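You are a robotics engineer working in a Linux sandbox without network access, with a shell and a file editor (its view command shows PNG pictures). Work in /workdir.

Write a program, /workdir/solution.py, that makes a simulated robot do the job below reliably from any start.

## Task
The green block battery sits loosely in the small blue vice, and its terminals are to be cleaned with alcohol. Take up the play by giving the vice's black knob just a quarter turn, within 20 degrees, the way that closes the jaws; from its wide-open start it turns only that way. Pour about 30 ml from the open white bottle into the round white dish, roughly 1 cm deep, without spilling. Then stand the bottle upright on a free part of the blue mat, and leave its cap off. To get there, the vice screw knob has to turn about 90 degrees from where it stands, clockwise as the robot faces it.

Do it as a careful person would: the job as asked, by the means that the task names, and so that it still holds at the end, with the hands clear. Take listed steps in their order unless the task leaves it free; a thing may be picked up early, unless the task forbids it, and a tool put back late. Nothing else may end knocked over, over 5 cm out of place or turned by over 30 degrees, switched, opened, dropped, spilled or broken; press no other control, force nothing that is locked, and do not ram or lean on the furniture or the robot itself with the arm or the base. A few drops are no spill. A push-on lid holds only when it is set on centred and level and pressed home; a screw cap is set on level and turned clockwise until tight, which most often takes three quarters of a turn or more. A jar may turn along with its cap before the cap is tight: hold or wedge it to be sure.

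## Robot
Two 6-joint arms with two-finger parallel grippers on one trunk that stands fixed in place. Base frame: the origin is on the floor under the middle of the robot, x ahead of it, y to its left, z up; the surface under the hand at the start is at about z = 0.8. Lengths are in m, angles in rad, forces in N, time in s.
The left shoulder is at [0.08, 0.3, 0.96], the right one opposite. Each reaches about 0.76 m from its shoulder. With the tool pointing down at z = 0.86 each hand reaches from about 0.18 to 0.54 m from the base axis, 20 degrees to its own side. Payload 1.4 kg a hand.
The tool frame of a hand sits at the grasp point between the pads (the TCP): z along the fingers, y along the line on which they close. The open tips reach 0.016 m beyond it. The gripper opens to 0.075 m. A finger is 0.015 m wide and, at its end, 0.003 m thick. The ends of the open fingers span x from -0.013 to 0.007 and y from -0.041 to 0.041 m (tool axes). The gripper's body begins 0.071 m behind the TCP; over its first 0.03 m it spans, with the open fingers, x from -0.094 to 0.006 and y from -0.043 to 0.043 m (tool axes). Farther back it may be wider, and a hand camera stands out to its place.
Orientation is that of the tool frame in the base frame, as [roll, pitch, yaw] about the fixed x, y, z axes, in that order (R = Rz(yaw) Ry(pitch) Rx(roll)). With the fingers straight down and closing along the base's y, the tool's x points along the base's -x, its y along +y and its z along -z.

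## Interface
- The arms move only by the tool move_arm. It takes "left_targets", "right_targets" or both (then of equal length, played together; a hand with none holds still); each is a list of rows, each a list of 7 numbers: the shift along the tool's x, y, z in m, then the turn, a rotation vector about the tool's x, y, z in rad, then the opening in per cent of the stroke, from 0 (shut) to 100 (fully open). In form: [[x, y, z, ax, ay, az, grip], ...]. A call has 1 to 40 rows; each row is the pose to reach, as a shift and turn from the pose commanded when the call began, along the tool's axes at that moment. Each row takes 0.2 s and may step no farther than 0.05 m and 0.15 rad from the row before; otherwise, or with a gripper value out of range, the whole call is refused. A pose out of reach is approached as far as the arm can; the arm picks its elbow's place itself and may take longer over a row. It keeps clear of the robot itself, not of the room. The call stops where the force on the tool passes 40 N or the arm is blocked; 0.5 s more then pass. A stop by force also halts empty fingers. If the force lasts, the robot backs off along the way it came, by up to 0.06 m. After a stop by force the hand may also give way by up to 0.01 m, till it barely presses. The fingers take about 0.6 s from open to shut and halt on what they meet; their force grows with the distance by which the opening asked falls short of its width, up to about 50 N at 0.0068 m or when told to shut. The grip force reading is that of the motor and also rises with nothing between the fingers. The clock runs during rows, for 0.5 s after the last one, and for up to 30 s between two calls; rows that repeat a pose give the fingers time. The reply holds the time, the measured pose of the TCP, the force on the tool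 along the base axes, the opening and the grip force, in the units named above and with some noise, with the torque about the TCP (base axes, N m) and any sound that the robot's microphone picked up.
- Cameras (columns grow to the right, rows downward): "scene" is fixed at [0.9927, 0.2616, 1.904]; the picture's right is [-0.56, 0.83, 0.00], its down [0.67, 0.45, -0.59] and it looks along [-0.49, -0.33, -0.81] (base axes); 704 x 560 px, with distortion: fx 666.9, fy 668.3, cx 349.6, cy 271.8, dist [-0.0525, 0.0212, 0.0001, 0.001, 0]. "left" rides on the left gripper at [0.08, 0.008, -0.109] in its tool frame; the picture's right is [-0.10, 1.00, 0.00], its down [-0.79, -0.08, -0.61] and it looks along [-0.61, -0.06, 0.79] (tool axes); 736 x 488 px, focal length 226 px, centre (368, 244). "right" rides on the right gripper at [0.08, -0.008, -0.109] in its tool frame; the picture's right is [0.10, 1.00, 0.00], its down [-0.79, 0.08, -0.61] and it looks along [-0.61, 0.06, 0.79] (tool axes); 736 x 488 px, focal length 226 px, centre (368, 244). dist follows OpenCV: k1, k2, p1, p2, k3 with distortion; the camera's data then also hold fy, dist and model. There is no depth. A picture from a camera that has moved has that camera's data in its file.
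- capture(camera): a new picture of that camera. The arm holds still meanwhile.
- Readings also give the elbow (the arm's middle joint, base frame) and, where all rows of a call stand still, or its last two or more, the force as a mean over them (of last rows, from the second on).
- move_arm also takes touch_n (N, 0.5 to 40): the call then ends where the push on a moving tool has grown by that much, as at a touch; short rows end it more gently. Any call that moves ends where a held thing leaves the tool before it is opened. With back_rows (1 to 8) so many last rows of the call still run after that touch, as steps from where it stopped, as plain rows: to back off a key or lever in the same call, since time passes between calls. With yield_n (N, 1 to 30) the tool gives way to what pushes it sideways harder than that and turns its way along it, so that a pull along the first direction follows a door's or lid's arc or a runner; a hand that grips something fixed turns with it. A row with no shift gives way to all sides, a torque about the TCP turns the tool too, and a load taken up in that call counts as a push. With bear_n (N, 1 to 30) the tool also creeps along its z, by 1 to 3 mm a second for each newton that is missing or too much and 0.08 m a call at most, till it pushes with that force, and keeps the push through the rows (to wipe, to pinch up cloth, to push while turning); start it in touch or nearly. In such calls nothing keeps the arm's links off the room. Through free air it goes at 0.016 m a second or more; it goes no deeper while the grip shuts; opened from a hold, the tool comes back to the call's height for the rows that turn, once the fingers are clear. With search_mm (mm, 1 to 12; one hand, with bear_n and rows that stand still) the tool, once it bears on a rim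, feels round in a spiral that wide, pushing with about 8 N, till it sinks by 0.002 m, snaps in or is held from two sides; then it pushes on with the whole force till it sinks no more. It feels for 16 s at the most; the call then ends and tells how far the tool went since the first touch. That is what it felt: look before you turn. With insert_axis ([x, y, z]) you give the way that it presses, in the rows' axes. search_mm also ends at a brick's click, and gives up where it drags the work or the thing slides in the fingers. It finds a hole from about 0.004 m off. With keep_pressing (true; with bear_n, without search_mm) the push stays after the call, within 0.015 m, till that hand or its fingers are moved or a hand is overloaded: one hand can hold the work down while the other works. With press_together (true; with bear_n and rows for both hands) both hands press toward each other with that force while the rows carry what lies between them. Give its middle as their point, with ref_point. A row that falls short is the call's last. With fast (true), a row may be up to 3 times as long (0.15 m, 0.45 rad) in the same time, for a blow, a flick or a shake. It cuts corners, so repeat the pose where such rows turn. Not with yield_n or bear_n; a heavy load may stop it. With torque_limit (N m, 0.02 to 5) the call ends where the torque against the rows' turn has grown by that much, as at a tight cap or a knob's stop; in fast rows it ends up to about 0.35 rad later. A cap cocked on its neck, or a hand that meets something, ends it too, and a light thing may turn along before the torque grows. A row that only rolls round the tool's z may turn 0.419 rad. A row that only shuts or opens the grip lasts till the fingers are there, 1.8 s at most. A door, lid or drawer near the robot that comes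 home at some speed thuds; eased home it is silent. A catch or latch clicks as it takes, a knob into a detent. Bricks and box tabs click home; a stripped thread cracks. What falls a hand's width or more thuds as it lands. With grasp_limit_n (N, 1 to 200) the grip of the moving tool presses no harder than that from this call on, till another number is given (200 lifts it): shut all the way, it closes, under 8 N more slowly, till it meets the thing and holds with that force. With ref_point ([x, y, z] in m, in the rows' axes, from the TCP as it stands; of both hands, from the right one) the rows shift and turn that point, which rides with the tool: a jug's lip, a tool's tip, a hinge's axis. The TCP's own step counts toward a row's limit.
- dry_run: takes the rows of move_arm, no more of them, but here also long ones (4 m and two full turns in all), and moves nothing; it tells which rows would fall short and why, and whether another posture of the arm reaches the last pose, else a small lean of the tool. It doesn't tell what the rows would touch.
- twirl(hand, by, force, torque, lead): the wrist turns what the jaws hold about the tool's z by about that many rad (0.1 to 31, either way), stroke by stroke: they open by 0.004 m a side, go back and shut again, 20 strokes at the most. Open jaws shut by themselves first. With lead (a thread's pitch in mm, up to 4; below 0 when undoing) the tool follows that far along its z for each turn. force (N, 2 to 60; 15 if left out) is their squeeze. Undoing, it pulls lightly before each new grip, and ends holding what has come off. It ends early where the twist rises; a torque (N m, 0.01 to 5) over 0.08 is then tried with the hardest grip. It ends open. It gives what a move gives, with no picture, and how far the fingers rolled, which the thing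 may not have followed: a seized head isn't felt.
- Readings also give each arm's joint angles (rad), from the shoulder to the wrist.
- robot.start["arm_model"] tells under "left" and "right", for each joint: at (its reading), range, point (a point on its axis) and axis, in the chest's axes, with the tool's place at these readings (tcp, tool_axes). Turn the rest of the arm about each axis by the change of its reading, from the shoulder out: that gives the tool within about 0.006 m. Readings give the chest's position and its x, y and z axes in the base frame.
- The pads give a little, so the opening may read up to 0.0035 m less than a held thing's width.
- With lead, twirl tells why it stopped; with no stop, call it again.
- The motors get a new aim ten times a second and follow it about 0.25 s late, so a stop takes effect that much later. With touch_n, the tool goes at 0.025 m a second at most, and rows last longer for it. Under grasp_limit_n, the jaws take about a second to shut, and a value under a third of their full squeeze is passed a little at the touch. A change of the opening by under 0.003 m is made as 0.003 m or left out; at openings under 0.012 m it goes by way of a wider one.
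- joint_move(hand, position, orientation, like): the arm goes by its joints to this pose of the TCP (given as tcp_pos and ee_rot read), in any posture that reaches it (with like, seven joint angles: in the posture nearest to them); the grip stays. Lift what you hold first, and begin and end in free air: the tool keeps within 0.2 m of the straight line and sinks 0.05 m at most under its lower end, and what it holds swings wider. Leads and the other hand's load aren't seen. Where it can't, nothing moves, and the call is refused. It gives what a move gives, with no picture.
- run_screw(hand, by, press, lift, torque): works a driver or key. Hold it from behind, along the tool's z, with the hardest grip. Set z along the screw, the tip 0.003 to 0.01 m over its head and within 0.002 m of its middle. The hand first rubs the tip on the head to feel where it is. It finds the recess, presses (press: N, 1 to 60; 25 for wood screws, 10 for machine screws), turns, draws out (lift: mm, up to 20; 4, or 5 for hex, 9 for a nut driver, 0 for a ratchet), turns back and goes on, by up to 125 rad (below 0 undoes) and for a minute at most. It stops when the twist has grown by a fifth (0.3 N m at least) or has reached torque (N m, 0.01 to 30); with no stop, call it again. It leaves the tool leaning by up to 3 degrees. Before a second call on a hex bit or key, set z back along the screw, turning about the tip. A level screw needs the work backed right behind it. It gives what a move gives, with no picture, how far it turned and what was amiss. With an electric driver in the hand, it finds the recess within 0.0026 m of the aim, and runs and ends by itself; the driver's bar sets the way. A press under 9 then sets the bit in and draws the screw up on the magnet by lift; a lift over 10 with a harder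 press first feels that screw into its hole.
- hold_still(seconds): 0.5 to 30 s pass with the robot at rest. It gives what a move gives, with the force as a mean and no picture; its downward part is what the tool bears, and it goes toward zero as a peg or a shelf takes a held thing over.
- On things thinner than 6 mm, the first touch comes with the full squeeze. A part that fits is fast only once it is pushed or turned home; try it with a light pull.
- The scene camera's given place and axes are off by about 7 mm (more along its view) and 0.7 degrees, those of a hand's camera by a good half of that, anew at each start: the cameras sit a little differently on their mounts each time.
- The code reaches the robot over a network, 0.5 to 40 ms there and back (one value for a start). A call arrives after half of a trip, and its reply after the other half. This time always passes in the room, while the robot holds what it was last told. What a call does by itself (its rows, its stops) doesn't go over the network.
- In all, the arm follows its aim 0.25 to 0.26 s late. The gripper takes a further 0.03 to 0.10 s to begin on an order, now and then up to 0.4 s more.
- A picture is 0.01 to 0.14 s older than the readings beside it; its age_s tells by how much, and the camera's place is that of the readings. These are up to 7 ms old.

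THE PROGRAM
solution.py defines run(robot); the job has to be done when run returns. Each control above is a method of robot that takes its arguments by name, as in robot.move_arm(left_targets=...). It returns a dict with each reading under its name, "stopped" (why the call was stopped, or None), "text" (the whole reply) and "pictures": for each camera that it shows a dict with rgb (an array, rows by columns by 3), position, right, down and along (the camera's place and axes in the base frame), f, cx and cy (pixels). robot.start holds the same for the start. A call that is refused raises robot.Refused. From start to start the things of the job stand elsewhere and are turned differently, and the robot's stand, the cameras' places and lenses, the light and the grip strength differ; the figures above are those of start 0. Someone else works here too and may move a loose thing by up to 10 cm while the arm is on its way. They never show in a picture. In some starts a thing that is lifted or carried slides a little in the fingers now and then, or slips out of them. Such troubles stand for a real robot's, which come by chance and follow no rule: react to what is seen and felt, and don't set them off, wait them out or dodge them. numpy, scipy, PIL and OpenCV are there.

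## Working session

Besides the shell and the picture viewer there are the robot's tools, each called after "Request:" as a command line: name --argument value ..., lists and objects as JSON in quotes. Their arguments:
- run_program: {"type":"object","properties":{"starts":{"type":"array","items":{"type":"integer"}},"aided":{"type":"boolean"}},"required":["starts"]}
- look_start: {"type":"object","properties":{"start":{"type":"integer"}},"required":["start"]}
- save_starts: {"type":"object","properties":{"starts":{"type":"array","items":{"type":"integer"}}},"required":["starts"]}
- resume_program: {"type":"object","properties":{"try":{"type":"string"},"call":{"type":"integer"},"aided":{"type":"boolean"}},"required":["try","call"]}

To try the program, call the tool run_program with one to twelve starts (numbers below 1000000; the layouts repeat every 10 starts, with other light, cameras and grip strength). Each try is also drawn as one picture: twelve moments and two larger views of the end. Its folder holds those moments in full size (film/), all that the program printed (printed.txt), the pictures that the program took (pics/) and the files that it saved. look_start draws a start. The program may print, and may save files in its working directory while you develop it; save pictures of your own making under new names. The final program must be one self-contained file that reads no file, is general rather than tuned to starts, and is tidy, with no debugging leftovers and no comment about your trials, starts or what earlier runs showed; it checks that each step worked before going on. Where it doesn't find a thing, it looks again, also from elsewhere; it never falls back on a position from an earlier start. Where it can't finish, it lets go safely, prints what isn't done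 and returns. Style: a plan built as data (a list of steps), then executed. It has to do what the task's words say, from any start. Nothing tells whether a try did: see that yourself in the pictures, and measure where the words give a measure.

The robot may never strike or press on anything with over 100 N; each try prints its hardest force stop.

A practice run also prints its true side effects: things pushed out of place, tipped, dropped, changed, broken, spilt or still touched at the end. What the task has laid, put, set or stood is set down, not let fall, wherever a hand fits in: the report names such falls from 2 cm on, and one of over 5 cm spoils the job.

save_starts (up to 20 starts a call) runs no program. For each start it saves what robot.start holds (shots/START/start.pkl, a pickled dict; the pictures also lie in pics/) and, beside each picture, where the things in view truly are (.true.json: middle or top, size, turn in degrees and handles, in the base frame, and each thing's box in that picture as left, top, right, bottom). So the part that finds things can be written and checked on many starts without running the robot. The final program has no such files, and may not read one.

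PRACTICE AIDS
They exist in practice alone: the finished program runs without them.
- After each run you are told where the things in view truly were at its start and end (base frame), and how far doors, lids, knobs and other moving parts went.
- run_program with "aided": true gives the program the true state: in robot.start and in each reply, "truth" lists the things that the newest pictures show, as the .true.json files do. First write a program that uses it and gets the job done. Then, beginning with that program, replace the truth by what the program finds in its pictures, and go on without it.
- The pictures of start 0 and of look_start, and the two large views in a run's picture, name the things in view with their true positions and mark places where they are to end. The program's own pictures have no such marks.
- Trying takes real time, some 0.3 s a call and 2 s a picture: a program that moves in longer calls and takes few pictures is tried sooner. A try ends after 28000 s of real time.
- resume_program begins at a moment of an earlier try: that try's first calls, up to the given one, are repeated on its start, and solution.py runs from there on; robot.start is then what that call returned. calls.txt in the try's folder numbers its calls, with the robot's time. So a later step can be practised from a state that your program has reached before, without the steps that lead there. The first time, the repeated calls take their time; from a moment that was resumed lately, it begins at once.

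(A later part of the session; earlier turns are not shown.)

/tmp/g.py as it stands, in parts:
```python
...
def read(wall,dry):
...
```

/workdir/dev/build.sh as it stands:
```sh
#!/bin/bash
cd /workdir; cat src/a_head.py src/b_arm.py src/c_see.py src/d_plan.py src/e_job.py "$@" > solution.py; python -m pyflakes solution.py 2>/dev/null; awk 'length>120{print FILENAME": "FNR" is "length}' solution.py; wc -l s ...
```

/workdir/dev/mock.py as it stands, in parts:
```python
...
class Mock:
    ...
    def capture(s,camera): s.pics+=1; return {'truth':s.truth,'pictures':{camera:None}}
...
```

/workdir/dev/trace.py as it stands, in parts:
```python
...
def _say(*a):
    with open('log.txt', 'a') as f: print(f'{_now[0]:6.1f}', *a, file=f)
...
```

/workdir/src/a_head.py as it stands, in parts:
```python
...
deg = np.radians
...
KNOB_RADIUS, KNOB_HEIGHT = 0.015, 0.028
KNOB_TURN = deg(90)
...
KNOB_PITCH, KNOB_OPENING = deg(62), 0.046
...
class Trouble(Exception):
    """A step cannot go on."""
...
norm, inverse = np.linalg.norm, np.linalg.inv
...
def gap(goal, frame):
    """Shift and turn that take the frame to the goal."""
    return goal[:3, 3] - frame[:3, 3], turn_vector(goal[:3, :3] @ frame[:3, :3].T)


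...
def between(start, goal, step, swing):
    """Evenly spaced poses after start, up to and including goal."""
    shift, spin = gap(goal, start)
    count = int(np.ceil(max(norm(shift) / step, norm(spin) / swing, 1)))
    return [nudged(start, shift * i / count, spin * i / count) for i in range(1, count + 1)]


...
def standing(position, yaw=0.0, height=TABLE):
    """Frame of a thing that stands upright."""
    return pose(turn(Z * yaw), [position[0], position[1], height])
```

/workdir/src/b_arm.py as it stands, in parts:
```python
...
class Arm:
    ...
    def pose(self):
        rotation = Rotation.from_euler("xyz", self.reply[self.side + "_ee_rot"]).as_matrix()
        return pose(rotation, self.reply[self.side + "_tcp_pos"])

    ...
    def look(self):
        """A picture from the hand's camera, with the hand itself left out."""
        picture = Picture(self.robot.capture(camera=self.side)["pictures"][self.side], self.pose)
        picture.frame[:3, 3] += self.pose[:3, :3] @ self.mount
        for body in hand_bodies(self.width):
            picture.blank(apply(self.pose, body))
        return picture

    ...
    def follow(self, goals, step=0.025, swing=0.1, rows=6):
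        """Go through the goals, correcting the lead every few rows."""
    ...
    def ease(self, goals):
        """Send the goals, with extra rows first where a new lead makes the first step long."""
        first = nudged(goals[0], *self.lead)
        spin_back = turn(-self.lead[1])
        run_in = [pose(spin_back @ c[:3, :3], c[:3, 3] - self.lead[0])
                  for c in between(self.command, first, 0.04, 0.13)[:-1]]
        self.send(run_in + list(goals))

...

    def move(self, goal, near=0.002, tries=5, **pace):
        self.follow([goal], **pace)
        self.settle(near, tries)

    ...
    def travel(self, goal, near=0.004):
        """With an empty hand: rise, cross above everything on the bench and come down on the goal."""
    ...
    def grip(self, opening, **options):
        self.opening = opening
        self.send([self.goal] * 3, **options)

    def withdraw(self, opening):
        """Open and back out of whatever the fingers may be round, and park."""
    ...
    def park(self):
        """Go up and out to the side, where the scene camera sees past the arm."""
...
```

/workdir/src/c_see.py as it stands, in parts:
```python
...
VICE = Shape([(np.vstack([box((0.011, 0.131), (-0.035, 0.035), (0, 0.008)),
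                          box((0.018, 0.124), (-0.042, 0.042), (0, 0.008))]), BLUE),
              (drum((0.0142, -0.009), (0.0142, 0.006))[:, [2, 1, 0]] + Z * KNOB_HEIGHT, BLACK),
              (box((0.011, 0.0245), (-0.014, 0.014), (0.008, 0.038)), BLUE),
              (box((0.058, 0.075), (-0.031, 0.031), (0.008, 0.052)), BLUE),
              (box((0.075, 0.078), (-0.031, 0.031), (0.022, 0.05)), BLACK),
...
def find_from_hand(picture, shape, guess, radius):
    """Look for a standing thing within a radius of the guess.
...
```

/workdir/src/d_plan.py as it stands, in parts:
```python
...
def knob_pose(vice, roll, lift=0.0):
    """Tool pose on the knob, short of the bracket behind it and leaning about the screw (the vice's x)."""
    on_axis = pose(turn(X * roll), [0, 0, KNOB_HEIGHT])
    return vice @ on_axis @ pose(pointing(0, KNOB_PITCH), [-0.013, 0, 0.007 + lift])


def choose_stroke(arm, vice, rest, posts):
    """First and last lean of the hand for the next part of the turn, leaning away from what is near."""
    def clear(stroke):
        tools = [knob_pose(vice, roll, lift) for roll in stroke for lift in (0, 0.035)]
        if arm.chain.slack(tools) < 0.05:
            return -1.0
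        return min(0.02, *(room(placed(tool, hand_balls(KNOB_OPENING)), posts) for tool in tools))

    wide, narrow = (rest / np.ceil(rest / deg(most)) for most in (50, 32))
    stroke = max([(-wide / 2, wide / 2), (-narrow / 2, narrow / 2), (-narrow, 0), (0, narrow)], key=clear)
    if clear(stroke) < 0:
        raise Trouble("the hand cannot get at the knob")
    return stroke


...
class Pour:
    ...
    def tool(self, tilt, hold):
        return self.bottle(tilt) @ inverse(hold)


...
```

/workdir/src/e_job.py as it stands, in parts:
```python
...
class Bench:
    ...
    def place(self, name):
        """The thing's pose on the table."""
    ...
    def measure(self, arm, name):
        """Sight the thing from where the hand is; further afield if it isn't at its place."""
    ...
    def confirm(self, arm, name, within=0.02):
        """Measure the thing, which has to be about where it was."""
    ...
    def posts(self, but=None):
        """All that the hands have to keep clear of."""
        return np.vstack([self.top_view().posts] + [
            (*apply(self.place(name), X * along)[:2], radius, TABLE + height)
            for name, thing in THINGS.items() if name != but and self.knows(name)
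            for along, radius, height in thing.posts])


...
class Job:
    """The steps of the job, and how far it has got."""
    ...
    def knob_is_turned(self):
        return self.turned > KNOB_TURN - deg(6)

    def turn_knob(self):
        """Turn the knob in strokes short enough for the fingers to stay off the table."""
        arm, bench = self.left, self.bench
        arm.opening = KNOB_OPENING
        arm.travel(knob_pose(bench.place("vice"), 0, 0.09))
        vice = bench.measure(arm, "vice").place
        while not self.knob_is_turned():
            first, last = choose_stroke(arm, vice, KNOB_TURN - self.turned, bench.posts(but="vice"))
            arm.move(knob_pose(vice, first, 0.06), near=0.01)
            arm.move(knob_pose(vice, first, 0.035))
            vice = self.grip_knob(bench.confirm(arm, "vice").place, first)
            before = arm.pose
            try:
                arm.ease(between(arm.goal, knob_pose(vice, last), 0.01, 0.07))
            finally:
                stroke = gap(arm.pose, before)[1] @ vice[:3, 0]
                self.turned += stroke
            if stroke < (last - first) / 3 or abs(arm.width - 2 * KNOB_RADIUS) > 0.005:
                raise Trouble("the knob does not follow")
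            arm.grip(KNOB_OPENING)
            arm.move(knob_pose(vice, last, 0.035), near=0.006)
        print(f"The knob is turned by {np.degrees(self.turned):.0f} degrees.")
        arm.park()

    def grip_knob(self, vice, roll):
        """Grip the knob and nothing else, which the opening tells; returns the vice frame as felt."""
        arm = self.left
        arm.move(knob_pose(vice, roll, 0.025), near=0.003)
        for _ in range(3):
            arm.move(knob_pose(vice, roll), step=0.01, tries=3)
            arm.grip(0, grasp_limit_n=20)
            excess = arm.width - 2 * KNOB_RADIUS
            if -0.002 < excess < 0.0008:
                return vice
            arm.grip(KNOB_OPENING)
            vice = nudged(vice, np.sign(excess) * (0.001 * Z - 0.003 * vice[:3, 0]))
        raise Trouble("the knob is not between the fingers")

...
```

```bash
cd /workdir; for s in 13 17 20 10 14 16; do echo == $s; grep -v in_scene runs/015_start$s/log.txt | cut -c1-170; done
```

```text
== 13
   0.0 before off [0. 0. 0.] roll -0.5 w 0.075 F [-0.2, -0.1, -0.1] [-0.01, 0.04, -0.04]
   1.4 after  off [0.  0.3 0. ] roll -0.5 w 0.046 F [1.2, -0.3, 0.4] [0.0, 0.03, 0.0]
   7.7 before off [0. 0. 0.] roll -0.4 w 0.075 F [-0.2, -0.1, -0.1] [-0.01, 0.04, -0.04]
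   8.8 after  off [0.1 0.2 0. ] roll -0.4 w 0.075 F [1.3, 1.6, 2.7] [-0.05, 0.04, -0.02]
  29.4 find_from_hand vice r=0.025 [0.3953 0.2519 0.7949] yaw 3 q 0.73 0.23s
  29.4 choose_stroke [-22.  22.] 0.03s
  31.7 find_from_hand vice r=0.025 [0.3942 0.2485 0.7904] yaw 3 q 0.63 0.21s
  33.7 before off [ 0.1  1.  -0. ] roll -22.7 w 0.046 F [2.4, 1.3, 2.1] [-0.02, 0.09, -0.05]
  36.5 after  off [-0.5 -0.1 -1.6] roll -22.7 w 0.0293 F [1.1, 0.9, 3.3] [-0.03, 0.11, -0.11]
  39.5 before off [0.5 3.4 9.7] roll 23.6 w 0.0289 F [-6.8, 3.6, 8.0] [-0.16, -0.14, -0.13]
  40.8 after  off [-1.2  4.2  4.4] roll 24.0 w 0.0458 F [1.2, -0.6, 4.1] [-0.17, 0.07, -0.02]
  42.4 choose_stroke [-22.  22.] 0.03s
  46.5 find_from_hand vice r=0.025 [0.3938 0.2483 0.7911] yaw 3 q 0.60 0.22s
  48.6 before off [-0.7  0.2 -0.3] roll -22.2 w 0.0459 F [-0.9, 1.5, 2.0] [-0.03, 0.06, -0.05]
  50.9 after  off [-0.9 -0.4 -0.9] roll -22.3 w 0.0293 F [0.2, 1.1, 4.0] [0.0, 0.12, 0.09]
  54.1 before off [ 0.4  3.6 10.1] roll 23.4 w 0.0289 F [-7.8, 2.8, 8.5] [-0.11, -0.17, -0.04]
  55.4 after  off [0.3 0.5 2.6] roll 22.4 w 0.0458 F [-1.8, 0.6, 4.9] [-0.19, 0.05, -0.04]
== 17
   0.0 before off [0. 0. 0.] roll -0.4 w 0.0749 F [-0.6, 0.1, 0.4] [-0.02, -0.02, -0.01]
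   1.4 after  off [0.  0.3 0. ] roll -0.4 w 0.046 F [-0.1, 0.3, 0.3] [-0.02, -0.01, -0.03]
   7.6 before off [0. 0. 0.] roll -0.3 w 0.0749 F [-0.6, 0.1, 0.4] [-0.02, -0.02, -0.01]
   8.7 after  off [0.  0.1 0. ] roll -0.3 w 0.0749 F [0.6, -0.3, 0.2] [-0.02, 0.01, 0.02]
  30.0 find_from_hand vice r=0.025 [0.4941 0.2491 0.7952] yaw -3 q 0.76 0.23s
  30.0 choose_stroke [-22.  22.] 0.03s
  33.4 find_from_hand vice r=0.025 [0.492  0.2481 0.7946] yaw -4 q 0.67 0.23s
  36.4 before off [ 0.1 -0.6 -0.4] roll -22.6 w 0.046 F [3.4, 1.9, 1.0] [-0.04, 0.07, -0.1]
  38.8 after  off [-0.6 -1.2 -1.9] roll -22.5 w 0.0296 F [-1.9, 0.8, 0.8] [-0.06, -0.05, -0.01]
  41.7 before off [-0.5  2.2 -1.6] roll 23.0 w 0.0296 F [-4.5, 4.3, 0.4] [-0.09, -0.07, -0.11]
  43.0 after  off [-0.6  1.3 -1.4] roll 22.9 w 0.0456 F [-1.9, 2.2, 1.2] [0.05, -0.04, -0.04]
  44.8 choose_stroke [-22.  22.] 0.03s
  49.2 find_from_hand vice r=0.025 [0.4918 0.2471 0.7947] yaw -4 q 0.67 0.22s
  51.4 before off [ 1.1 -0.8 -0.1] roll -22.4 w 0.0456 F [-0.5, 0.3, 2.6] [-0.03, 0.03, -0.1]
  53.7 after  off [-0.1 -1.1 -2. ] roll -22.5 w 0.0296 F [-1.9, 0.4, 2.7] [-0.01, -0.02, 0.01]
  56.6 before off [ 0.5  2.9 -1.5] roll 22.5 w 0.0296 F [-4.7, 3.9, 1.4] [-0.05, 0.01, -0.27]
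  58.0 after  off [-0.   1.  -2.5] roll 22.5 w 0.0456 F [-3.8, 2.4, 0.7] [0.03, -0.03, -0.03]
== 20
   0.0 before off [0. 0. 0.] roll 0.4 w 0.075 F [0.1, -0.9, 0.2] [0.01, -0.02, 0.01]
   1.4 after  off [ 0.  -0.4  0. ] roll 0.4 w 0.046 F [0.5, -0.2, -0.4] [0.01, 0.0, -0.02]
   7.7 before off [0. 0. 0.] roll -0.4 w 0.075 F [0.1, -0.9, 0.2] [0.01, -0.02, 0.01]
   8.8 after  off [ 0.  -0.2  0. ] roll -0.4 w 0.075 F [-0.2, 0.8, 0.6] [0.02, 0.03, -0.07]
  31.7 find_from_hand vice r=0.025 [0.4465 0.1489 0.7967] yaw 5 q 0.67 0.25s
  31.7 choose_stroke [-22.  22.] 0.03s
  35.1 find_from_hand vice r=0.025 [0.4457 0.1468 0.7981] yaw 5 q 0.53 0.23s
  35.1 find_from_hand vice r=0.15 [0.4457 0.1468 0.7981] yaw 5 q 0.53 3.04s
  40.2 before off [ 0.3 -0.8  1. ] roll -22.6 w 0.046 F [0.7, 1.4, 1.9] [0.02, 0.06, -0.06]
  42.4 after  off [-0.5 -1.1 -0.9] roll -22.5 w 0.0296 F [-0.3, 0.7, 1.4] [-0.05, 0.06, -0.08]
  45.3 before off [-1.8  1.6 -2.2] roll 22.4 w 0.0296 F [-3.9, 4.6, 0.7] [-0.11, -0.15, 0.1]
  46.6 after  off [-1.6  0.7 -2.2] roll 22.4 w 0.0456 F [-2.9, 2.9, 0.9] [-0.01, -0.06, 0.0]
  48.3 choose_stroke [-23.  23.] 0.03s
  52.7 find_from_hand vice r=0.025 [0.4458 0.1477 0.7979] yaw 5 q 0.56 0.22s
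  54.8 before off [-0.2  0.1  0.3] roll -22.7 w 0.0456 F [-0.3, 1.5, 1.1] [0.0, 0.06, -0.08]
  56.8 after  off [-0.3 -1.   0.3] roll -22.8 w 0.0295 F [1.4, 1.4, 2.1] [0.02, 0.11, -0.07]
  59.7 before off [-1.4  0.7 -1. ] roll 22.9 w 0.0295 F [-3.9, 5.4, 0.7] [0.0, -0.01, 0.06]
  61.0 after  off [-1.   0.4 -1.4] roll 22.9 w 0.0464 F [-3.4, 3.6, 1.5] [0.01, -0.02, -0.06]
== 10
   0.0 before off [0. 0. 0.] roll 0.4 w 0.075 F [-0.2, -0.6, 0.2] [0.01, -0.04, -0.01]
   1.4 after  off [0.  0.1 0. ] roll 0.4 w 0.046 F [-0.6, 0.4, 1.4] [0.02, 0.01, -0.02]
   7.6 before off [0. 0. 0.] roll -0.4 w 0.075 F [-0.2, -0.6, 0.2] [0.01, -0.04, -0.01]
   8.7 after  off [0.  0.2 0. ] roll -0.4 w 0.075 F [2.1, 0.1, 1.5] [-0.01, 0.08, -0.02]
  30.9 find_from_hand vice r=0.025 [0.4451 0.1499 0.7973] yaw 5 q 0.74 0.24s
  30.9 choose_stroke [-22.  22.] 0.03s
  35.8 find_from_hand vice r=0.025 [0.4458 0.1489 0.7987] yaw 4 q 0.60 0.22s
  38.8 before off [0.4 0.1 0.2] roll -22.6 w 0.046 F [-2.1, 0.7, 3.2] [0.04, 0.01, 0.01]
  40.9 after  off [ 0.4 -1.7 -1.2] roll -23.0 w 0.0297 F [0.3, 0.7, 1.1] [0.04, 0.12, -0.01]
  43.9 before off [-1.3  0.2 -2.5] roll 22.0 w 0.0295 F [-5.2, 4.3, 0.2] [-0.08, -0.15, 0.1]
  45.2 after  off [-1.1  0.4 -2.4] roll 22.0 w 0.0456 F [-2.5, 2.6, 0.6] [-0.05, -0.04, 0.06]
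  46.9 choose_stroke [-23.  23.] 0.03s
  51.1 find_from_hand vice r=0.025 [0.4452 0.1479 0.7985] yaw 3 q 0.62 0.22s
  53.3 before off [ 0.4 -0.8  1.1] roll -22.5 w 0.0456 F [0.4, 0.9, 2.6] [-0.02, 0.08, -0.07]
  55.5 after  off [ 0.4 -0.6 -0.3] roll -22.5 w 0.0295 F [-1.1, 0.5, 1.4] [0.02, 0.01, 0.01]
  58.4 before off [-0.9  0.4 -0.9] roll 22.2 w 0.0294 F [-0.6, 1.8, 0.0] [0.02, 0.03, 0.16]
  59.8 after  off [-2.1 -0.6 -1.9] roll 22.5 w 0.0464 F [-2.9, 2.8, -0.2] [-0.07, -0.03, 0.01]
== 14
   0.0 before off [0. 0. 0.] roll -0.5 w 0.0751 F [-0.4, 0.1, 0.5] [0.03, 0.02, -0.01]
   1.4 after  off [0.  0.3 0. ] roll -0.5 w 0.0459 F [-0.7, 0.0, 0.0] [-0.03, 0.01, -0.01]
   7.6 before off [0. 0. 0.] roll -0.3 w 0.0751 F [-0.4, 0.1, 0.5] [0.03, 0.02, -0.01]
   8.7 after  off [0.  0.2 0. ] roll -0.3 w 0.0751 F [0.4, -1.1, -0.2] [-0.05, 0.05, 0.01]
  29.9 find_from_hand vice r=0.025 [0.4928 0.2497 0.7965] yaw -1 q 0.77 0.24s
  29.9 choose_stroke [-22.  22.] 0.03s
  36.1 find_from_hand vice r=0.025 [0.4912 0.2482 0.7966] yaw -2 q 0.68 0.21s
  38.9 before off [-0.4 -0.5  0.3] roll -22.9 w 0.0459 F [-0.7, 1.2, 2.4] [-0.03, 0.01, -0.07]
  41.2 after  off [-0.7 -1.  -1.5] roll -22.9 w 0.0296 F [-0.5, 0.5, 1.9] [-0.04, -0.03, -0.05]
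  44.1 before off [-0.9  1.9  0.8] roll 22.2 w 0.0292 F [-2.8, 3.5, 1.0] [-0.08, -0.01, -0.03]
  45.8 after  off [-0.8  2.3  1. ] roll 22.3 w 0.0462 F [-1.6, 1.6, 0.2] [0.02, -0.02, -0.04]
  47.5 choose_stroke [-22.  22.] 0.03s
  51.5 find_from_hand vice r=0.025 [0.4911 0.2485 0.7967] yaw -2 q 0.68 0.23s
  53.6 before off [ 0.9 -1.3  0. ] roll -22.5 w 0.0462 F [-0.8, 1.1, 2.1] [-0.08, 0.05, -0.04]
  56.0 after  off [ 0.6 -0.9 -1.9] roll -22.4 w 0.0296 F [0.3, -0.1, 1.9] [0.04, 0.07, 0.01]
  58.9 before off [ 0.5  1.8 -0.1] roll 22.3 w 0.0296 F [-3.0, 2.4, 1.0] [-0.03, 0.03, -0.04]
  60.2 after  off [0.4 0.7 0. ] roll 22.4 w 0.0456 F [-3.7, 1.0, 1.3] [0.0, 0.03, -0.04]
== 16
   0.0 before off [0. 0. 0.] roll 0.4 w 0.075 F [0.7, 0.2, 0.1] [0.0, -0.02, 0.02]
   1.4 after  off [ 0.  -0.2  0.1] roll 0.4 w 0.0461 F [0.4, 0.1, -0.2] [0.04, -0.02, -0.02]
   7.7 before off [0. 0. 0.] roll -0.4 w 0.075 F [0.7, 0.2, 0.1] [0.0, -0.02, 0.02]
   8.8 after  off [0.  0.2 0. ] roll -0.4 w 0.075 F [0.1, 0.4, 1.4] [-0.06, 0.08, -0.03]
  31.6 find_from_hand vice r=0.025 [0.4431 0.1986 0.801 ] yaw -0 q 0.71 0.24s
  31.6 choose_stroke [-22.  22.] 0.03s
  34.7 find_from_hand vice r=0.025 [0.4415 0.1978 0.8001] yaw -1 q 0.66 0.21s
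  36.7 before off [0.9 0.2 0.6] roll -22.8 w 0.0461 F [-1.5, 0.7, 2.0] [0.0, 0.07, -0.05]
  38.9 after  off [-0.8 -1.2 -1.9] roll -22.6 w 0.0294 F [0.0, 0.8, 1.8] [-0.01, 0.0, -0.04]
  41.8 before off [-1.5 -1.   0.1] roll 21.9 w 0.0294 F [-8.1, 3.3, 3.5] [-0.17, -0.15, 0.01]
  43.5 after  off [-1.3 -0.5  0.5] roll 21.9 w 0.0464 F [0.4, 0.4, -0.3] [0.05, 0.06, -0.04]
  45.1 choose_stroke [-23.  23.] 0.03s
  51.5 find_from_hand vice r=0.025 [0.442  0.1988 0.8006] yaw -1 q 0.65 0.23s
  54.3 before off [-0.3 -0.5 -0.3] roll -22.6 w 0.0464 F [-1.0, 1.3, 1.7] [-0.02, 0.1, -0.1]
  56.4 after  off [-0.7 -1.  -1.2] roll -22.8 w 0.0298 F [-1.2, -0.3, 2.2] [-0.03, 0.02, -0.04]
  59.3 before off [-1.5 -1.7  0.4] roll 22.0 w 0.0298 F [-4.3, 2.5, 2.2] [-0.09, -0.1, 0.12]
  61.1 after  off [-1.3 -1.7  0.9] roll 22.0 w 0.0457 F [-0.2, 0.4, 0.6] [0.0, -0.02, 0.01]
```

```bash
cd /workdir; cat > dev/knobtrace2.py <<'EOF'

# development: knob only, stroke in pieces
def run(robot):
    job = Job(robot); arm = job.left; bench = job.bench
    arm.withdraw(KNOB_OPENING)
    k0 = [t for t in robot.start['truth'] if t['name'] == 'vice screw knob'][0]
    bench.measured['vice'] = standing(k0['centre'])
    def rep(tag):
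        r = robot.capture(camera='left')
        k = [t for t in r.get('truth', []) if t['name'] == 'vice screw knob']
        roll = np.degrees(np.arctan2(arm.pose[2, 1], arm.pose[1, 1]))
        _say(tag, k and (k[0]['now'], k[0]['centre']), 'off', (1000 * gap(arm.pose, arm.goal)[0]).round(1), f'roll {roll:.1f} w {arm.width} F', arm.reply['left_ft_force'], arm.reply['left_ft_torque'], np.array(arm.reply['left_joint angles']).round(2))
    arm.travel(knob_pose(bench.place('vice'), 0, 0.09))
    vice = bench.measure(arm, 'vice').place
    seen = {}
    for roll in (22.5, 11, 0, -11, -22.5):
        arm.move(knob_pose(vice, deg(roll), 0.035))
        s = find_from_hand(arm.look(), VICE, vice, 0.025); seen[roll] = s.place
        _say('   roll', roll, 'hand error', np.degrees(gap(s.place, s.apparent)[1]).round(1), np.array(arm.reply['left_joint angles']).round(2))
    for force, end in ((20, -22.5), (50, -22.5), (20, 22.5), (50, 22.5)):
        v0, v1 = seen[-22.5], seen[end]
        arm.move(knob_pose(v0, deg(-22.5), 0.035), near=0.004)
        arm.move(knob_pose(v0, deg(-22.5)), step=0.01, tries=3); rep(f'--- {force} N, end frame {end}')
        arm.grip(0, grasp_limit_n=force); rep('grip')
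        path = between(arm.goal, knob_pose(v1, deg(22.5)), 0.01, 0.07)
        for i in range(0, len(path), 3):
            arm.ease(path[i:i + 3]); rep('turn')
        arm.grip(KNOB_OPENING); rep('open')
        arm.move(knob_pose(v1, deg(22.5), 0.035), near=0.006); rep('up')
EOF
dev/build.sh dev/trace.py dev/knobtrace2.py | tail -1
```

```text
1332 solution.py
```

Request:
run_program --starts '[13]' --aided true

```text
start 13: the program crashed; ended at 47 s after 58 calls; force stops 1, the hardest at 40 N; side effects: none; picture: runs/016_start13/film.png
truly, at the start (base frame, m): vice screw knob middle [0.389, 0.25, 0.828], turned to -0.0 degrees (shut 0.0, open 2340.0); alcohol bottle middle [0.402, 0.013, 0.866], turned -172.0 degrees; solvent dish middle [0.479, 0.134, 0.815], turned 37.0 degrees; blue bench mat middle [0.725, -0.23, 0.801], turned -90.0 degrees; vice jaw middle [0.455, 0.25, 0.833], slid to 0.0 (shut 0.0, open 0.026); block battery middle [0.478, 0.252, 0.834], turned 107.0 degrees; small vice middle [0.46, 0.25, 0.826], turned -90.0 degrees; lid middle [0.5, -0.15, 0.808], turned -90.0 degrees; wide heat-shrink sleeve middle [0.568, -0.36, 0.805], turned -25.0 degrees; wide heat-shrink sleeve middle [0.584, -0.322, 0.805], turned -80.0 degrees; thin heat-shrink sleeve middle [0.588, -0.252, 0.803], turned -70.0 degrees; curved tweezers middle [0.573, -0.166, 0.803], turned -90.0 degrees; tweezers leaf middle [0.573, -0.166, 0.807], turned to 5.0 degrees (shut 5.0, open 0.0); solid-core audio wire middle [0.631, -0.372, 0.803], turned -90.0 degrees; processor chip middle [0.65, -0.242, 0.811], turned -90.0 degrees; board power switch middle [0.662, -0.294, 0.816], slid to 0.0 (shut 0.0, open 0.006)
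truly, at the end (base frame, m): vice screw knob middle [0.39, 0.251, 0.828], turned to 102.1 degrees (shut 0.0, open 2340.0); alcohol bottle middle [0.402, 0.013, 0.866], turned -172.0 degrees; solvent dish middle [0.479, 0.134, 0.815], turned 37.0 degrees; blue bench mat middle [0.725, -0.23, 0.801], turned -90.0 degrees; vice jaw middle [0.456, 0.251, 0.833], slid to 0.0011 (shut 0.0, open 0.026); small vice middle [0.46, 0.251, 0.826], turned -90.0 degrees; block battery middle [0.478, 0.252, 0.834], turned -143.0 degrees; lid middle [0.5, -0.15, 0.808], turned -90.0 degrees; wide heat-shrink sleeve middle [0.568, -0.36, 0.805], turned -25.0 degrees; wide heat-shrink sleeve middle [0.584, -0.322, 0.805], turned -80.0 degrees; thin heat-shrink sleeve middle [0.588, -0.252, 0.803], turned -70.0 degrees; curved tweezers middle [0.573, -0.166, 0.803], turned -90.0 degrees; tweezers leaf middle [0.573, -0.166, 0.807], turned to 5.0 degrees (shut 5.0, open 0.0); solid-core audio wire middle [0.631, -0.372, 0.803], turned -90.0 degrees; flux brush middle [0.609, 0.145, 0.807], turned -28.0 degrees; processor chip middle [0.65, -0.242, 0.811], turned -90.0 degrees
truly, parts that move: vice screw knob turns from 0 (shut) to 2340 (open) degrees: -0 at the start, -0 to 102.1 on the way, 102.1 at the end; vice jaw slides from 0 (shut) to 26 (open) mm: 0 at the start, 0 to 1.1 on the way, 1.1 at the end; tweezers leaf turns from 5 (shut) to 0 (open) degrees: 5 at the start, 5 to 5 on the way, 5 at the end; board power switch slides from 0 (shut) to 6 (open) mm: 0 at the start, 0 to 0 on the way, 0 at the end; reset button slides from 0 (shut) to 2 (open) mm: -0 at the start, -0 to -0 on the way, -0 at the end
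Traceback (most recent call last):
  File "solution.py", line 1331, in run
    arm.grip(KNOB_OPENING); rep('open')
    ~~~~~~~~^^^^^^^^^^^^^^
  File "solution.py", line 316, in grip
    self.send([self.goal] * 3, **options)
    ~~~~~~~~~^^^^^^^^^^^^^^^^^^^^^^^^^^^^
  File "solution.py", line 1287, in _send2
    try: _send(self, goals, **o)
         ~~~~~^^^^^^^^^^^^^^^^^^
  File "solution.py", line 256, in send
    raise Trouble(f"the {self.side} arm was stopped: {stopped or 'out of reach'}")
<run_path>.Trouble: the left arm was stopped: stopped in row 1 (left hand): the force on the tool passed its limit at 40 N (the readings are from after the stop); the commanded pose is now the measured one
```

```bash
cd /workdir; cut -c1-220 runs/016_start13/log.txt
```

```text
  13.9 find_from_hand vice r=0.025 [0.395  0.2519 0.7956] yaw 3 q 0.76 0.22s
  16.9 find_from_hand vice r=0.025 [0.3935 0.2511 0.8018] yaw 2 q 0.66 0.21s
  16.9    roll 22.5 hand error [-4.4  1.3  0. ] [0.43 0.22 0.   2.13 0.48 2.12 0.3 ]
  18.3 find_from_hand vice r=0.025 [0.3933 0.2527 0.7985] yaw 3 q 0.69 0.21s
  18.3    roll 11 hand error [-3.8  0.1  0. ] [0.31 0.13 0.   2.2  0.41 1.91 0.26]
  19.5 find_from_hand vice r=0.025 [0.3929 0.2522 0.7959] yaw 3 q 0.72 0.22s
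  19.5    roll 0 hand error [-3.1 -1.2 -0. ] [0.18 0.06 0.   2.26 0.34 1.69 0.21]
  20.7 find_from_hand vice r=0.025 [0.3935 0.2516 0.7935] yaw 3 q 0.72 0.21s
  20.7    roll -11 hand error [-2.5 -2.3  0. ] [0.05 0.03 0.   2.31 0.29 1.45 0.18]
  22.8 find_from_hand vice r=0.025 [0.394  0.2501 0.7903] yaw 3 q 0.64 0.20s
  22.8    roll -22.5 hand error [-1.8 -3.4  0. ] [-0.1   0.06  0.    2.36  0.22  1.2   0.15]
  25.0 --- 20 N, end frame -22.5 (-0.0, [0.389, 0.25, 0.828]) off [-0.2 -0.6  1.3] roll -22.8 w 0.046 F [-0.4, 1.0, 2.5] [-0.04, 0.08, -0.02] [-0.05  0.16  0.    2.43  0.03  1.22  0.18]
  27.4 grip (0.9, [0.389, 0.25, 0.828]) off [-0.2 -0.7 -0.5] roll -23.0 w 0.0291 F [0.3, -1.2, 1.7] [0.02, 0.0, 0.05] [-0.05  0.16  0.    2.43  0.03  1.22  0.19]
  28.5 turn (12.8, [0.389, 0.25, 0.828]) off [-0.7 -0.1  1.9] roll -12.0 w 0.029 F [-6.6, 1.8, 4.3] [-0.1, -0.17, -0.12] [0.06 0.13 0.   2.4  0.09 1.44 0.19]
  30.2 turn (24.8, [0.39, 0.25, 0.828]) off [-0.5  1.2  5. ] roll -0.3 w 0.029 F [-2.7, 0.8, 6.7] [0.0, -0.03, 0.04] [0.18 0.13 0.   2.37 0.16 1.67 0.19]
  31.9 turn (37.1, [0.39, 0.25, 0.828]) off [0.1 2.4 7.9] roll 11.6 w 0.0289 F [-7.7, 1.7, 9.5] [-0.14, -0.15, -0.12] [0.29 0.17 0.   2.31 0.23 1.9  0.21]
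  33.0 turn (49.2, [0.39, 0.25, 0.828]) off [ 0.5  2.6 11.1] roll 23.5 w 0.0289 F [-5.4, 2.1, 9.0] [-0.06, 0.01, -0.05] [0.4  0.25 0.   2.24 0.3  2.12 0.24]
  34.4 open (49.2, [0.39, 0.25, 0.828]) off [-1.5  2.3  4.2] roll 23.4 w 0.0458 F [-3.2, 1.0, 4.2] [-0.23, -0.02, -0.11] [0.4  0.27 0.   2.24 0.3  2.11 0.24]
  36.0 up (51.3, [0.39, 0.25, 0.828]) off [ 1.8 -1.   0.3] roll 22.0 w 0.0459 F [-1.7, 3.8, -2.1] [0.02, -0.04, 0.01] [0.43 0.23 0.   2.14 0.46 2.11 0.3 ]
  40.7 --- 50 N, end frame -22.5 (51.3, [0.39, 0.25, 0.828]) off [ 0.2  1.3 -0.6] roll -22.8 w 0.0459 F [0.7, 1.6, 2.2] [0.0, 0.09, -0.08] [-0.06  0.17  0.    2.42  0.04  1.22  0.19]
  42.0 grip (54.6, [0.39, 0.251, 0.828]) off [ 0.4 -0.3  0. ] roll -23.2 w 0.0293 F [-1.7, 0.9, 1.7] [-0.08, -0.16, 0.0] [-0.06  0.17  0.    2.42  0.03  1.21  0.2 ]
  43.1 turn (65.6, [0.39, 0.251, 0.828]) off [0.  1.1 2.6] roll -12.1 w 0.0293 F [-5.2, 2.6, 4.0] [-0.12, -0.07, -0.1] [0.05 0.13 0.   2.4  0.09 1.44 0.19]
  44.2 turn (77.7, [0.39, 0.251, 0.828]) off [0.4 2.1 5.7] roll -0.1 w 0.0293 F [-7.3, 2.8, 9.5] [-0.09, -0.04, -0.15] [0.18 0.13 0.   2.36 0.16 1.67 0.19]
  45.4 turn (90.2, [0.39, 0.251, 0.828]) off [0.6 2.6 9.3] roll 12.1 w 0.0293 F [-7.4, 2.7, 8.8] [-0.08, -0.05, -0.19] [0.3  0.17 0.   2.3  0.24 1.91 0.21]
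  46.5 turn (102.1, [0.39, 0.251, 0.828]) off [ 1.6  3.1 12.3] roll 23.7 w 0.0293 F [-7.0, 1.9, 9.3] [-0.16, -0.22, 0.0] [0.4  0.25 0.   2.23 0.32 2.12 0.24]
```

```bash
cd /workdir; python - <<'EOF'
p='src/e_job.py'; s=open(p).read()
old=s[s.index("    def turn_knob(self):"):s.index("    def grip_knob(self")]
new='''    def turn_knob(self):
        """Turn the knob in strokes short enough for the fingers to stay off the table."""
        arm, bench = self.left, self.bench
        arm.opening = KNOB_OPENING
        arm.travel(knob_pose(bench.place("vice"), 0, 0.09))
        vice = bench.measure(arm, "vice").place
        while not self.knob_is_turned():
            self.stroke_knob(*choose_stroke(arm, vice, KNOB_TURN - self.turned, bench.posts(but="vice")))
        print(f"The knob is turned by {np.degrees(self.turned):.0f} degrees.")
        arm.park()

    def stroke_knob(self, first, last):
        """One stroke.  The readings' error changes with the lean, so the vice is sighted at both ends."""
        arm = self.left
        end, begin = self.sight_knob(last), self.sight_knob(first)
        felt = self.grip_knob(begin.place, first) @ inverse(begin.place) @ end.place
        before = lean_on(begin.apparent, arm.pose)
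        try:
            arm.ease(between(arm.goal, knob_pose(felt, last), 0.01, 0.07))
        finally:
            stroke = lean_on(end.apparent, arm.pose) - before
            self.turned += stroke
        if stroke < (last - first) / 3 or abs(arm.width - 2 * KNOB_RADIUS) > 0.005:
            raise Trouble("the knob does not follow")
        arm.relax()
        arm.grip(KNOB_OPENING)
        arm.move(knob_pose(end.place, last, 0.035), near=0.006)

    def sight_knob(self, roll):
        """Go to just above the knob at that lean, by a way that clears it, and measure the vice."""
        vice = self.bench.measured["vice"]
        self.left.follow([knob_pose(vice, (lean_on(vice, self.left.goal) + roll) / 2, 0.045)])
        self.left.move(knob_pose(vice, roll, 0.035), near=0.004)
        return self.bench.confirm(self.left, "vice")

'''
s=s.replace(old,new); open(p,'w').write(s)
p='src/b_arm.py'; s=open(p).read()
s=s.replace('''    def move(self, goal, near''','''    def relax(self):
        """Stop pushing on whatever holds the hand where it is."""
        self.ease([self.pose])

    def move(self, goal, near''')
open(p,'w').write(s)
p='src/d_plan.py'; s=open(p).read()
s=s.replace('''def choose_stroke(''','''def lean_on(vice, tool):
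    """The tool's lean about the screw."""
    across = vice[:3, :3].T @ tool[:3, 1]
    return np.arctan2(across[2], across[1])


def choose_stroke(''')
open(p,'w').write(s)
EOF
sed -i 's/    rep(.before.); _grip(self, opening, \*\*o); rep(.after .)/    if self.side == "left" and self.pose[2, 3] < 0.86:\n        rep("before"); _grip(self, opening, **o); rep("after ")\n    else: _grip(self, opening, **o)/' dev/knobtrace.py; cat dev/knobtrace.py; dev/build.sh dev/trace.py dev/knobtrace.py | tail -1
```

```text
# development: knob only
_grip = Arm.grip
def _grip2(self, opening, **o):
    def rep(tag):
        roll = np.degrees(np.arctan2(self.pose[2, 1], self.pose[1, 1]))
        _say(tag, 'off', (1000 * gap(self.pose, self.goal)[0]).round(1), f'roll {roll:.1f} w {self.width} F', self.reply['left_ft_force'], self.reply['left_ft_torque'])
    if self.side == "left" and self.pose[2, 3] < 0.86:
        rep("before"); _grip(self, opening, **o); rep("after ")
    else: _grip(self, opening, **o)
Arm.grip = _grip2
PLAN[:] = PLAN[:2]
Arm.park0 = Arm.park
Arm.park = lambda self: None if _job[0].knob_is_turned() else self.park0()
1338 solution.py
```

Request:
run_program --starts '[13,17,3]' --aided true

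```text
start 13: the program ran to its end; ended at 64 s after 47 calls; force stops 0; side effects: none; picture: runs/017_start13/film.png
truly, at the start (base frame, m): vice screw knob middle [0.389, 0.25, 0.828], turned to -0.0 degrees (shut 0.0, open 2340.0); alcohol bottle middle [0.402, 0.013, 0.866], turned -172.0 degrees; solvent dish middle [0.479, 0.134, 0.815], turned 37.0 degrees; blue bench mat middle [0.725, -0.23, 0.801], turned -90.0 degrees; vice jaw middle [0.455, 0.25, 0.833], slid to 0.0 (shut 0.0, open 0.026); block battery middle [0.478, 0.252, 0.834], turned 107.0 degrees; small vice middle [0.46, 0.25, 0.826], turned -90.0 degrees; lid middle [0.5, -0.15, 0.808], turned -90.0 degrees; wide heat-shrink sleeve middle [0.568, -0.36, 0.805], turned -25.0 degrees; wide heat-shrink sleeve middle [0.584, -0.322, 0.805], turned -80.0 degrees; thin heat-shrink sleeve middle [0.588, -0.252, 0.803], turned -70.0 degrees; curved tweezers middle [0.573, -0.166, 0.803], turned -90.0 degrees; tweezers leaf middle [0.573, -0.166, 0.807], turned to 5.0 degrees (shut 5.0, open 0.0); solid-core audio wire middle [0.631, -0.372, 0.803], turned -90.0 degrees; processor chip middle [0.65, -0.242, 0.811], turned -90.0 degrees; board power switch middle [0.662, -0.294, 0.816], slid to 0.0 (shut 0.0, open 0.006)
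truly, at the end (base frame, m): vice screw knob middle [0.389, 0.25, 0.828], turned to 92.0 degrees (shut 0.0, open 2340.0); alcohol bottle middle [0.402, 0.013, 0.866], turned -172.0 degrees; solvent dish middle [0.479, 0.134, 0.815], turned 37.0 degrees; blue bench mat middle [0.725, -0.23, 0.801], turned -90.0 degrees; vice jaw middle [0.456, 0.25, 0.833], slid to 0.001 (shut 0.0, open 0.026); small vice middle [0.46, 0.25, 0.826], turned -90.0 degrees; block battery middle [0.478, 0.252, 0.834], turned -143.0 degrees; flux brush middle [0.609, 0.145, 0.807], turned -28.0 degrees; wand cable middle [0.698, 0.339, 0.807]; lid middle [0.5, -0.15, 0.808], turned -90.0 degrees; wide heat-shrink sleeve middle [0.568, -0.36, 0.805], turned -25.0 degrees; test cartridge middle [0.596, -0.49, 0.809], turned -90.0 degrees; video chip middle [0.659, -0.078, 0.811], turned -90.0 degrees; wide heat-shrink tubing middle [0.801, 0.17, 0.806], turned 1.0 degrees; wide heat-shrink sleeve middle [0.584, -0.322, 0.805], turned -80.0 degrees; thin heat-shrink sleeve middle [0.566, -0.282, 0.803], turned -125.0 degrees
truly, parts that move: vice screw knob turns from 0 (shut) to 2340 (open) degrees: -0 at the start, -0 to 92 on the way, 92 at the end; vice jaw slides from 0 (shut) to 26 (open) mm: 0 at the start, 0 to 1 on the way, 1 at the end; tweezers leaf turns from 5 (shut) to 0 (open) degrees: 5 at the start, 5 to 5 on the way, 5 at the end; board power switch slides from 0 (shut) to 6 (open) mm: 0 at the start, 0 to 0 on the way, 0 at the end; reset button slides from 0 (shut) to 2 (open) mm: -0 at the start, -0 to -0 on the way, -0 at the end
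The knob is turned by 87 degrees.
The job is done.

start 17: the program ran to its end; ended at 68 s after 52 calls; force stops 0; side effects: none; picture: runs/017_start17/film.png
truly, at the start (base frame, m): vice screw knob middle [0.489, 0.25, 0.828], turned to -0.0 degrees (shut 0.0, open 2340.0); alcohol bottle middle [0.411, -0.004, 0.866], turned 3.0 degrees; solvent dish middle [0.524, 0.048, 0.815], turned -112.0 degrees; blue bench mat middle [0.825, -0.23, 0.801], turned -90.0 degrees; vice jaw middle [0.555, 0.25, 0.833], slid to 0.0 (shut 0.0, open 0.026); small vice middle [0.56, 0.25, 0.826], turned -90.0 degrees; block battery middle [0.578, 0.252, 0.834], turned 107.0 degrees; lid middle [0.6, -0.15, 0.808], turned -90.0 degrees; wide heat-shrink sleeve middle [0.668, -0.36, 0.805], turned -25.0 degrees; wide heat-shrink sleeve middle [0.684, -0.322, 0.805], turned -80.0 degrees; thin heat-shrink sleeve middle [0.688, -0.252, 0.803], turned -70.0 degrees; curved tweezers middle [0.673, -0.166, 0.803], turned -90.0 degrees; tweezers leaf middle [0.673, -0.166, 0.807], turned to 5.0 degrees (shut 5.0, open 0.0); processor chip middle [0.75, -0.242, 0.811], turned -90.0 degrees; test cartridge middle [0.696, -0.49, 0.809], turned -90.0 degrees; flux brush middle [0.709, 0.145, 0.807], turned -28.0 degrees
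truly, at the end (base frame, m): vice screw knob middle [0.489, 0.251, 0.828], turned to 93.6 degrees (shut 0.0, open 2340.0); alcohol bottle middle [0.411, -0.004, 0.866], turned 3.0 degrees; solvent dish middle [0.524, 0.048, 0.815], turned -112.0 degrees; blue bench mat middle [0.825, -0.23, 0.801], turned -90.0 degrees; vice jaw middle [0.556, 0.251, 0.833], slid to 0.001 (shut 0.0, open 0.026); small vice middle [0.56, 0.251, 0.826], turned -90.0 degrees; block battery middle [0.578, 0.252, 0.834], turned -145.0 degrees; flux brush middle [0.709, 0.145, 0.807], turned -28.0 degrees; wand cable middle [0.798, 0.339, 0.807]; lid middle [0.6, -0.15, 0.808], turned -90.0 degrees; video chip middle [0.759, -0.078, 0.811], turned -90.0 degrees; medium heat-shrink tubing middle [0.914, 0.166, 0.805], turned 2.0 degrees
truly, parts that move: vice screw knob turns from 0 (shut) to 2340 (open) degrees: -0 at the start, -0 to 93.6 on the way, 93.6 at the end; vice jaw slides from 0 (shut) to 26 (open) mm: 0 at the start, 0 to 1 on the way, 1 at the end; tweezers leaf turns from 5 (shut) to 0 (open) degrees: 5 at the start, 5 to 5 on the way, 5 at the end; phase trimmer wheel turns from -130 (shut) to 130 (open) degrees: -0 at the start, -0 to -0 on the way, -0 at the end
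The knob is turned by 88 degrees.
The job is done.

start 3: the program ran to its end; ended at 68 s after 48 calls; force stops 0; side effects: none; picture: runs/017_start3/film.png
truly, at the start (base frame, m): vice screw knob middle [0.389, 0.25, 0.828], turned to -0.0 degrees (shut 0.0, open 2340.0); alcohol bottle middle [0.402, 0.013, 0.866], turned -172.0 degrees; solvent dish middle [0.479, 0.134, 0.815], turned 37.0 degrees; blue bench mat middle [0.725, -0.23, 0.801], turned -90.0 degrees; vice jaw middle [0.455, 0.25, 0.833], slid to 0.0 (shut 0.0, open 0.026); block battery middle [0.478, 0.252, 0.834], turned 107.0 degrees; small vice middle [0.46, 0.25, 0.826], turned -90.0 degrees; lid middle [0.5, -0.15, 0.808], turned -90.0 degrees; wide heat-shrink sleeve middle [0.568, -0.36, 0.805], turned -25.0 degrees; wide heat-shrink sleeve middle [0.584, -0.322, 0.805], turned -80.0 degrees; thin heat-shrink sleeve middle [0.588, -0.252, 0.803], turned -70.0 degrees; curved tweezers middle [0.573, -0.166, 0.803], turned -90.0 degrees; tweezers leaf middle [0.573, -0.166, 0.807], turned to 5.0 degrees (shut 5.0, open 0.0); solid-core audio wire middle [0.631, -0.372, 0.803], turned -90.0 degrees; processor chip middle [0.65, -0.242, 0.811], turned -90.0 degrees; board power switch middle [0.662, -0.294, 0.816], slid to 0.0 (shut 0.0, open 0.006)
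truly, at the end (base frame, m): vice screw knob middle [0.389, 0.251, 0.828], turned to 92.5 degrees (shut 0.0, open 2340.0); alcohol bottle middle [0.402, 0.013, 0.866], turned -172.0 degrees; solvent dish middle [0.479, 0.134, 0.815], turned 37.0 degrees; blue bench mat middle [0.725, -0.23, 0.801], turned -90.0 degrees; vice jaw middle [0.456, 0.25, 0.833], slid to 0.001 (shut 0.0, open 0.026); small vice middle [0.46, 0.25, 0.826], turned -90.0 degrees; block battery middle [0.478, 0.252, 0.834], turned -143.0 degrees; flux brush middle [0.609, 0.145, 0.807], turned -28.0 degrees; wand cable middle [0.698, 0.339, 0.807]; lid middle [0.5, -0.15, 0.808], turned -90.0 degrees; wide heat-shrink sleeve middle [0.568, -0.36, 0.805], turned -25.0 degrees; test cartridge middle [0.596, -0.49, 0.809], turned -90.0 degrees; video chip middle [0.659, -0.078, 0.811], turned -90.0 degrees; wide heat-shrink sleeve middle [0.584, -0.322, 0.805], turned -80.0 degrees; medium heat-shrink tubing middle [0.814, 0.166, 0.805], turned 2.0 degrees; thin heat-shrink sleeve middle [0.566, -0.282, 0.803], turned -125.0 degrees
truly, parts that move: vice screw knob turns from 0 (shut) to 2340 (open) degrees: -0 at the start, -0 to 92.5 on the way, 92.5 at the end; vice jaw slides from 0 (shut) to 26 (open) mm: 0 at the start, 0 to 1 on the way, 1 at the end; tweezers leaf turns from 5 (shut) to 0 (open) degrees: 5 at the start, 5 to 5 on the way, 5 at the end; board power switch slides from 0 (shut) to 6 (open) mm: 0 at the start, 0 to 0 on the way, 0 at the end
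The knob is turned by 88 degrees.
The job is done.
```

```bash
cd /workdir; for s in 13 17 3; do echo == $s; grep -v in_scene runs/017_start$s/log.txt | cut -c1-170; done
```

```text
== 13
  28.9 find_from_hand vice r=0.025 [0.3952 0.2519 0.7951] yaw 3 q 0.73 0.22s
  28.9 choose_stroke [-22.  22.] 0.02s
  31.2 find_from_hand vice r=0.025 [0.3926 0.2503 0.8023] yaw 2 q 0.65 0.21s
  34.0 find_from_hand vice r=0.025 [0.3947 0.2503 0.7902] yaw 3 q 0.70 0.20s
  36.1 before off [ 0.5 -0.3  0.8] roll -22.7 w 0.046 F [0.2, 1.0, 2.4] [-0.04, 0.06, -0.08]
  38.4 after  off [ 0.1 -2.  -0.6] roll -22.9 w 0.0293 F [0.4, 1.2, 1.0] [-0.05, 0.07, -0.06]
  42.5 before off [0.1 0.3 0. ] roll 22.5 w 0.0291 F [0.1, 0.6, 1.9] [-0.1, -0.08, -0.01]
  43.8 after  off [ 0.2 -0.3  0. ] roll 22.5 w 0.0461 F [0.7, 0.8, 1.1] [0.01, 0.02, 0.01]
  45.5 choose_stroke [-23.  23.] 0.02s
  47.6 find_from_hand vice r=0.025 [0.3923 0.2513 0.8035] yaw 3 q 0.63 0.21s
  50.9 find_from_hand vice r=0.025 [0.3946 0.2503 0.7903] yaw 3 q 0.68 0.20s
  55.1 before off [-0.8  0.4 -1.8] roll -23.3 w 0.0461 F [-1.8, -0.2, -1.4] [-0.05, -0.01, -0.04]
  57.8 after  off [ 0.3 -1.6 -0.2] roll -23.5 w 0.0299 F [0.2, -0.9, -0.6] [0.0, -0.05, 0.03]
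  61.4 before off [ 0.2  0.4 -0.1] roll 23.0 w 0.0298 F [0.0, 0.9, 0.4] [-0.11, -0.07, 0.02]
  62.7 after  off [ 0.2  0.7 -0.1] roll 23.0 w 0.0458 F [-0.6, 0.6, -0.5] [-0.07, 0.03, 0.01]
== 17
  29.2 find_from_hand vice r=0.025 [0.4943 0.2489 0.7952] yaw -3 q 0.75 0.21s
  29.2 choose_stroke [-22.  22.] 0.02s
  32.4 find_from_hand vice r=0.025 [0.4936 0.2498 0.7967] yaw -3 q 0.68 0.21s
  36.2 find_from_hand vice r=0.025 [0.4924 0.2508 0.7943] yaw -4 q 0.69 0.21s
  38.3 before off [1.  1.6 0.1] roll -22.9 w 0.046 F [-0.4, 1.4, 2.2] [-0.02, 0.06, -0.06]
  40.7 after  off [ 1.5 -1.   0.9] roll -23.4 w 0.0293 F [-2.8, 0.4, 2.5] [-0.01, -0.09, 0.02]
  44.3 before off [0.3 1.4 0.1] roll 22.4 w 0.0293 F [2.9, -1.6, 1.7] [-0.05, 0.02, 0.01]
  45.7 after  off [ 0.4  1.2 -0.2] roll 22.4 w 0.046 F [1.2, -0.4, 1.1] [0.03, 0.06, 0.05]
  47.3 choose_stroke [-23.  23.] 0.03s
  50.3 find_from_hand vice r=0.025 [0.4943 0.2528 0.7961] yaw -3 q 0.68 0.21s
  53.7 find_from_hand vice r=0.025 [0.4925 0.2514 0.7949] yaw -4 q 0.69 0.21s
  58.7 before off [ 0.7  0.5 -2.2] roll -23.0 w 0.046 F [0.8, 0.9, 0.1] [0.02, 0.0, 0.0]
  61.1 after  off [ 0.8 -2.5 -1. ] roll -23.7 w 0.0296 F [-1.2, -0.5, 0.5] [-0.12, -0.06, 0.0]
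  64.8 before off [ 0.3  0.7 -0.3] roll 22.2 w 0.0296 F [-2.9, 1.5, 0.6] [-0.06, -0.01, -0.07]
  66.1 after  off [0.3 1.  0. ] roll 22.5 w 0.0456 F [-0.9, 1.2, 0.2] [-0.03, -0.02, -0.01]
== 3
  31.8 find_from_hand vice r=0.025 [0.3956 0.2514 0.7945] yaw 2 q 0.71 0.22s
  31.8 choose_stroke [-22.  22.] 0.03s
  35.0 find_from_hand vice r=0.025 [0.3939 0.25   0.8014] yaw 2 q 0.63 0.21s
  38.8 find_from_hand vice r=0.025 [0.3948 0.2494 0.7897] yaw 2 q 0.66 0.20s
  40.9 before off [0.3 0.  1.2] roll -22.9 w 0.0461 F [0.7, 1.7, 3.2] [-0.01, 0.07, -0.06]
  43.5 after  off [0.1 0.  0.6] roll -22.9 w 0.0292 F [-1.5, -0.6, 0.9] [0.04, -0.08, 0.06]
  47.5 before off [0.1 0.2 0.2] roll 23.0 w 0.0291 F [3.0, -2.0, 2.3] [-0.02, 0.02, 0.07]
  48.8 after  off [ 0.   0.4 -0.5] roll 22.9 w 0.0461 F [0.2, -0.6, 0.7] [0.05, 0.02, -0.01]
  50.5 choose_stroke [-23.  23.] 0.03s
  52.8 find_from_hand vice r=0.025 [0.3931 0.252  0.8023] yaw 2 q 0.62 0.21s
  56.3 find_from_hand vice r=0.025 [0.3946 0.2502 0.7899] yaw 2 q 0.65 0.21s
  58.5 before off [ 0.6 -0.7  1.4] roll -23.4 w 0.0461 F [-0.7, 1.8, 2.4] [-0.02, 0.03, -0.06]
  60.8 after  off [-0.6 -1.7 -0. ] roll -23.5 w 0.0299 F [-0.7, 1.8, 4.0] [-0.03, 0.03, -0.16]
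  64.5 before off [0.2 0.4 0.2] roll 22.8 w 0.0298 F [-2.7, 1.4, 2.2] [-0.09, -0.11, -0.02]
  65.9 after  off [0.1 0.  0.2] roll 22.8 w 0.0457 F [-0.3, 0.5, 1.1] [0.07, 0.04, -0.02]
```

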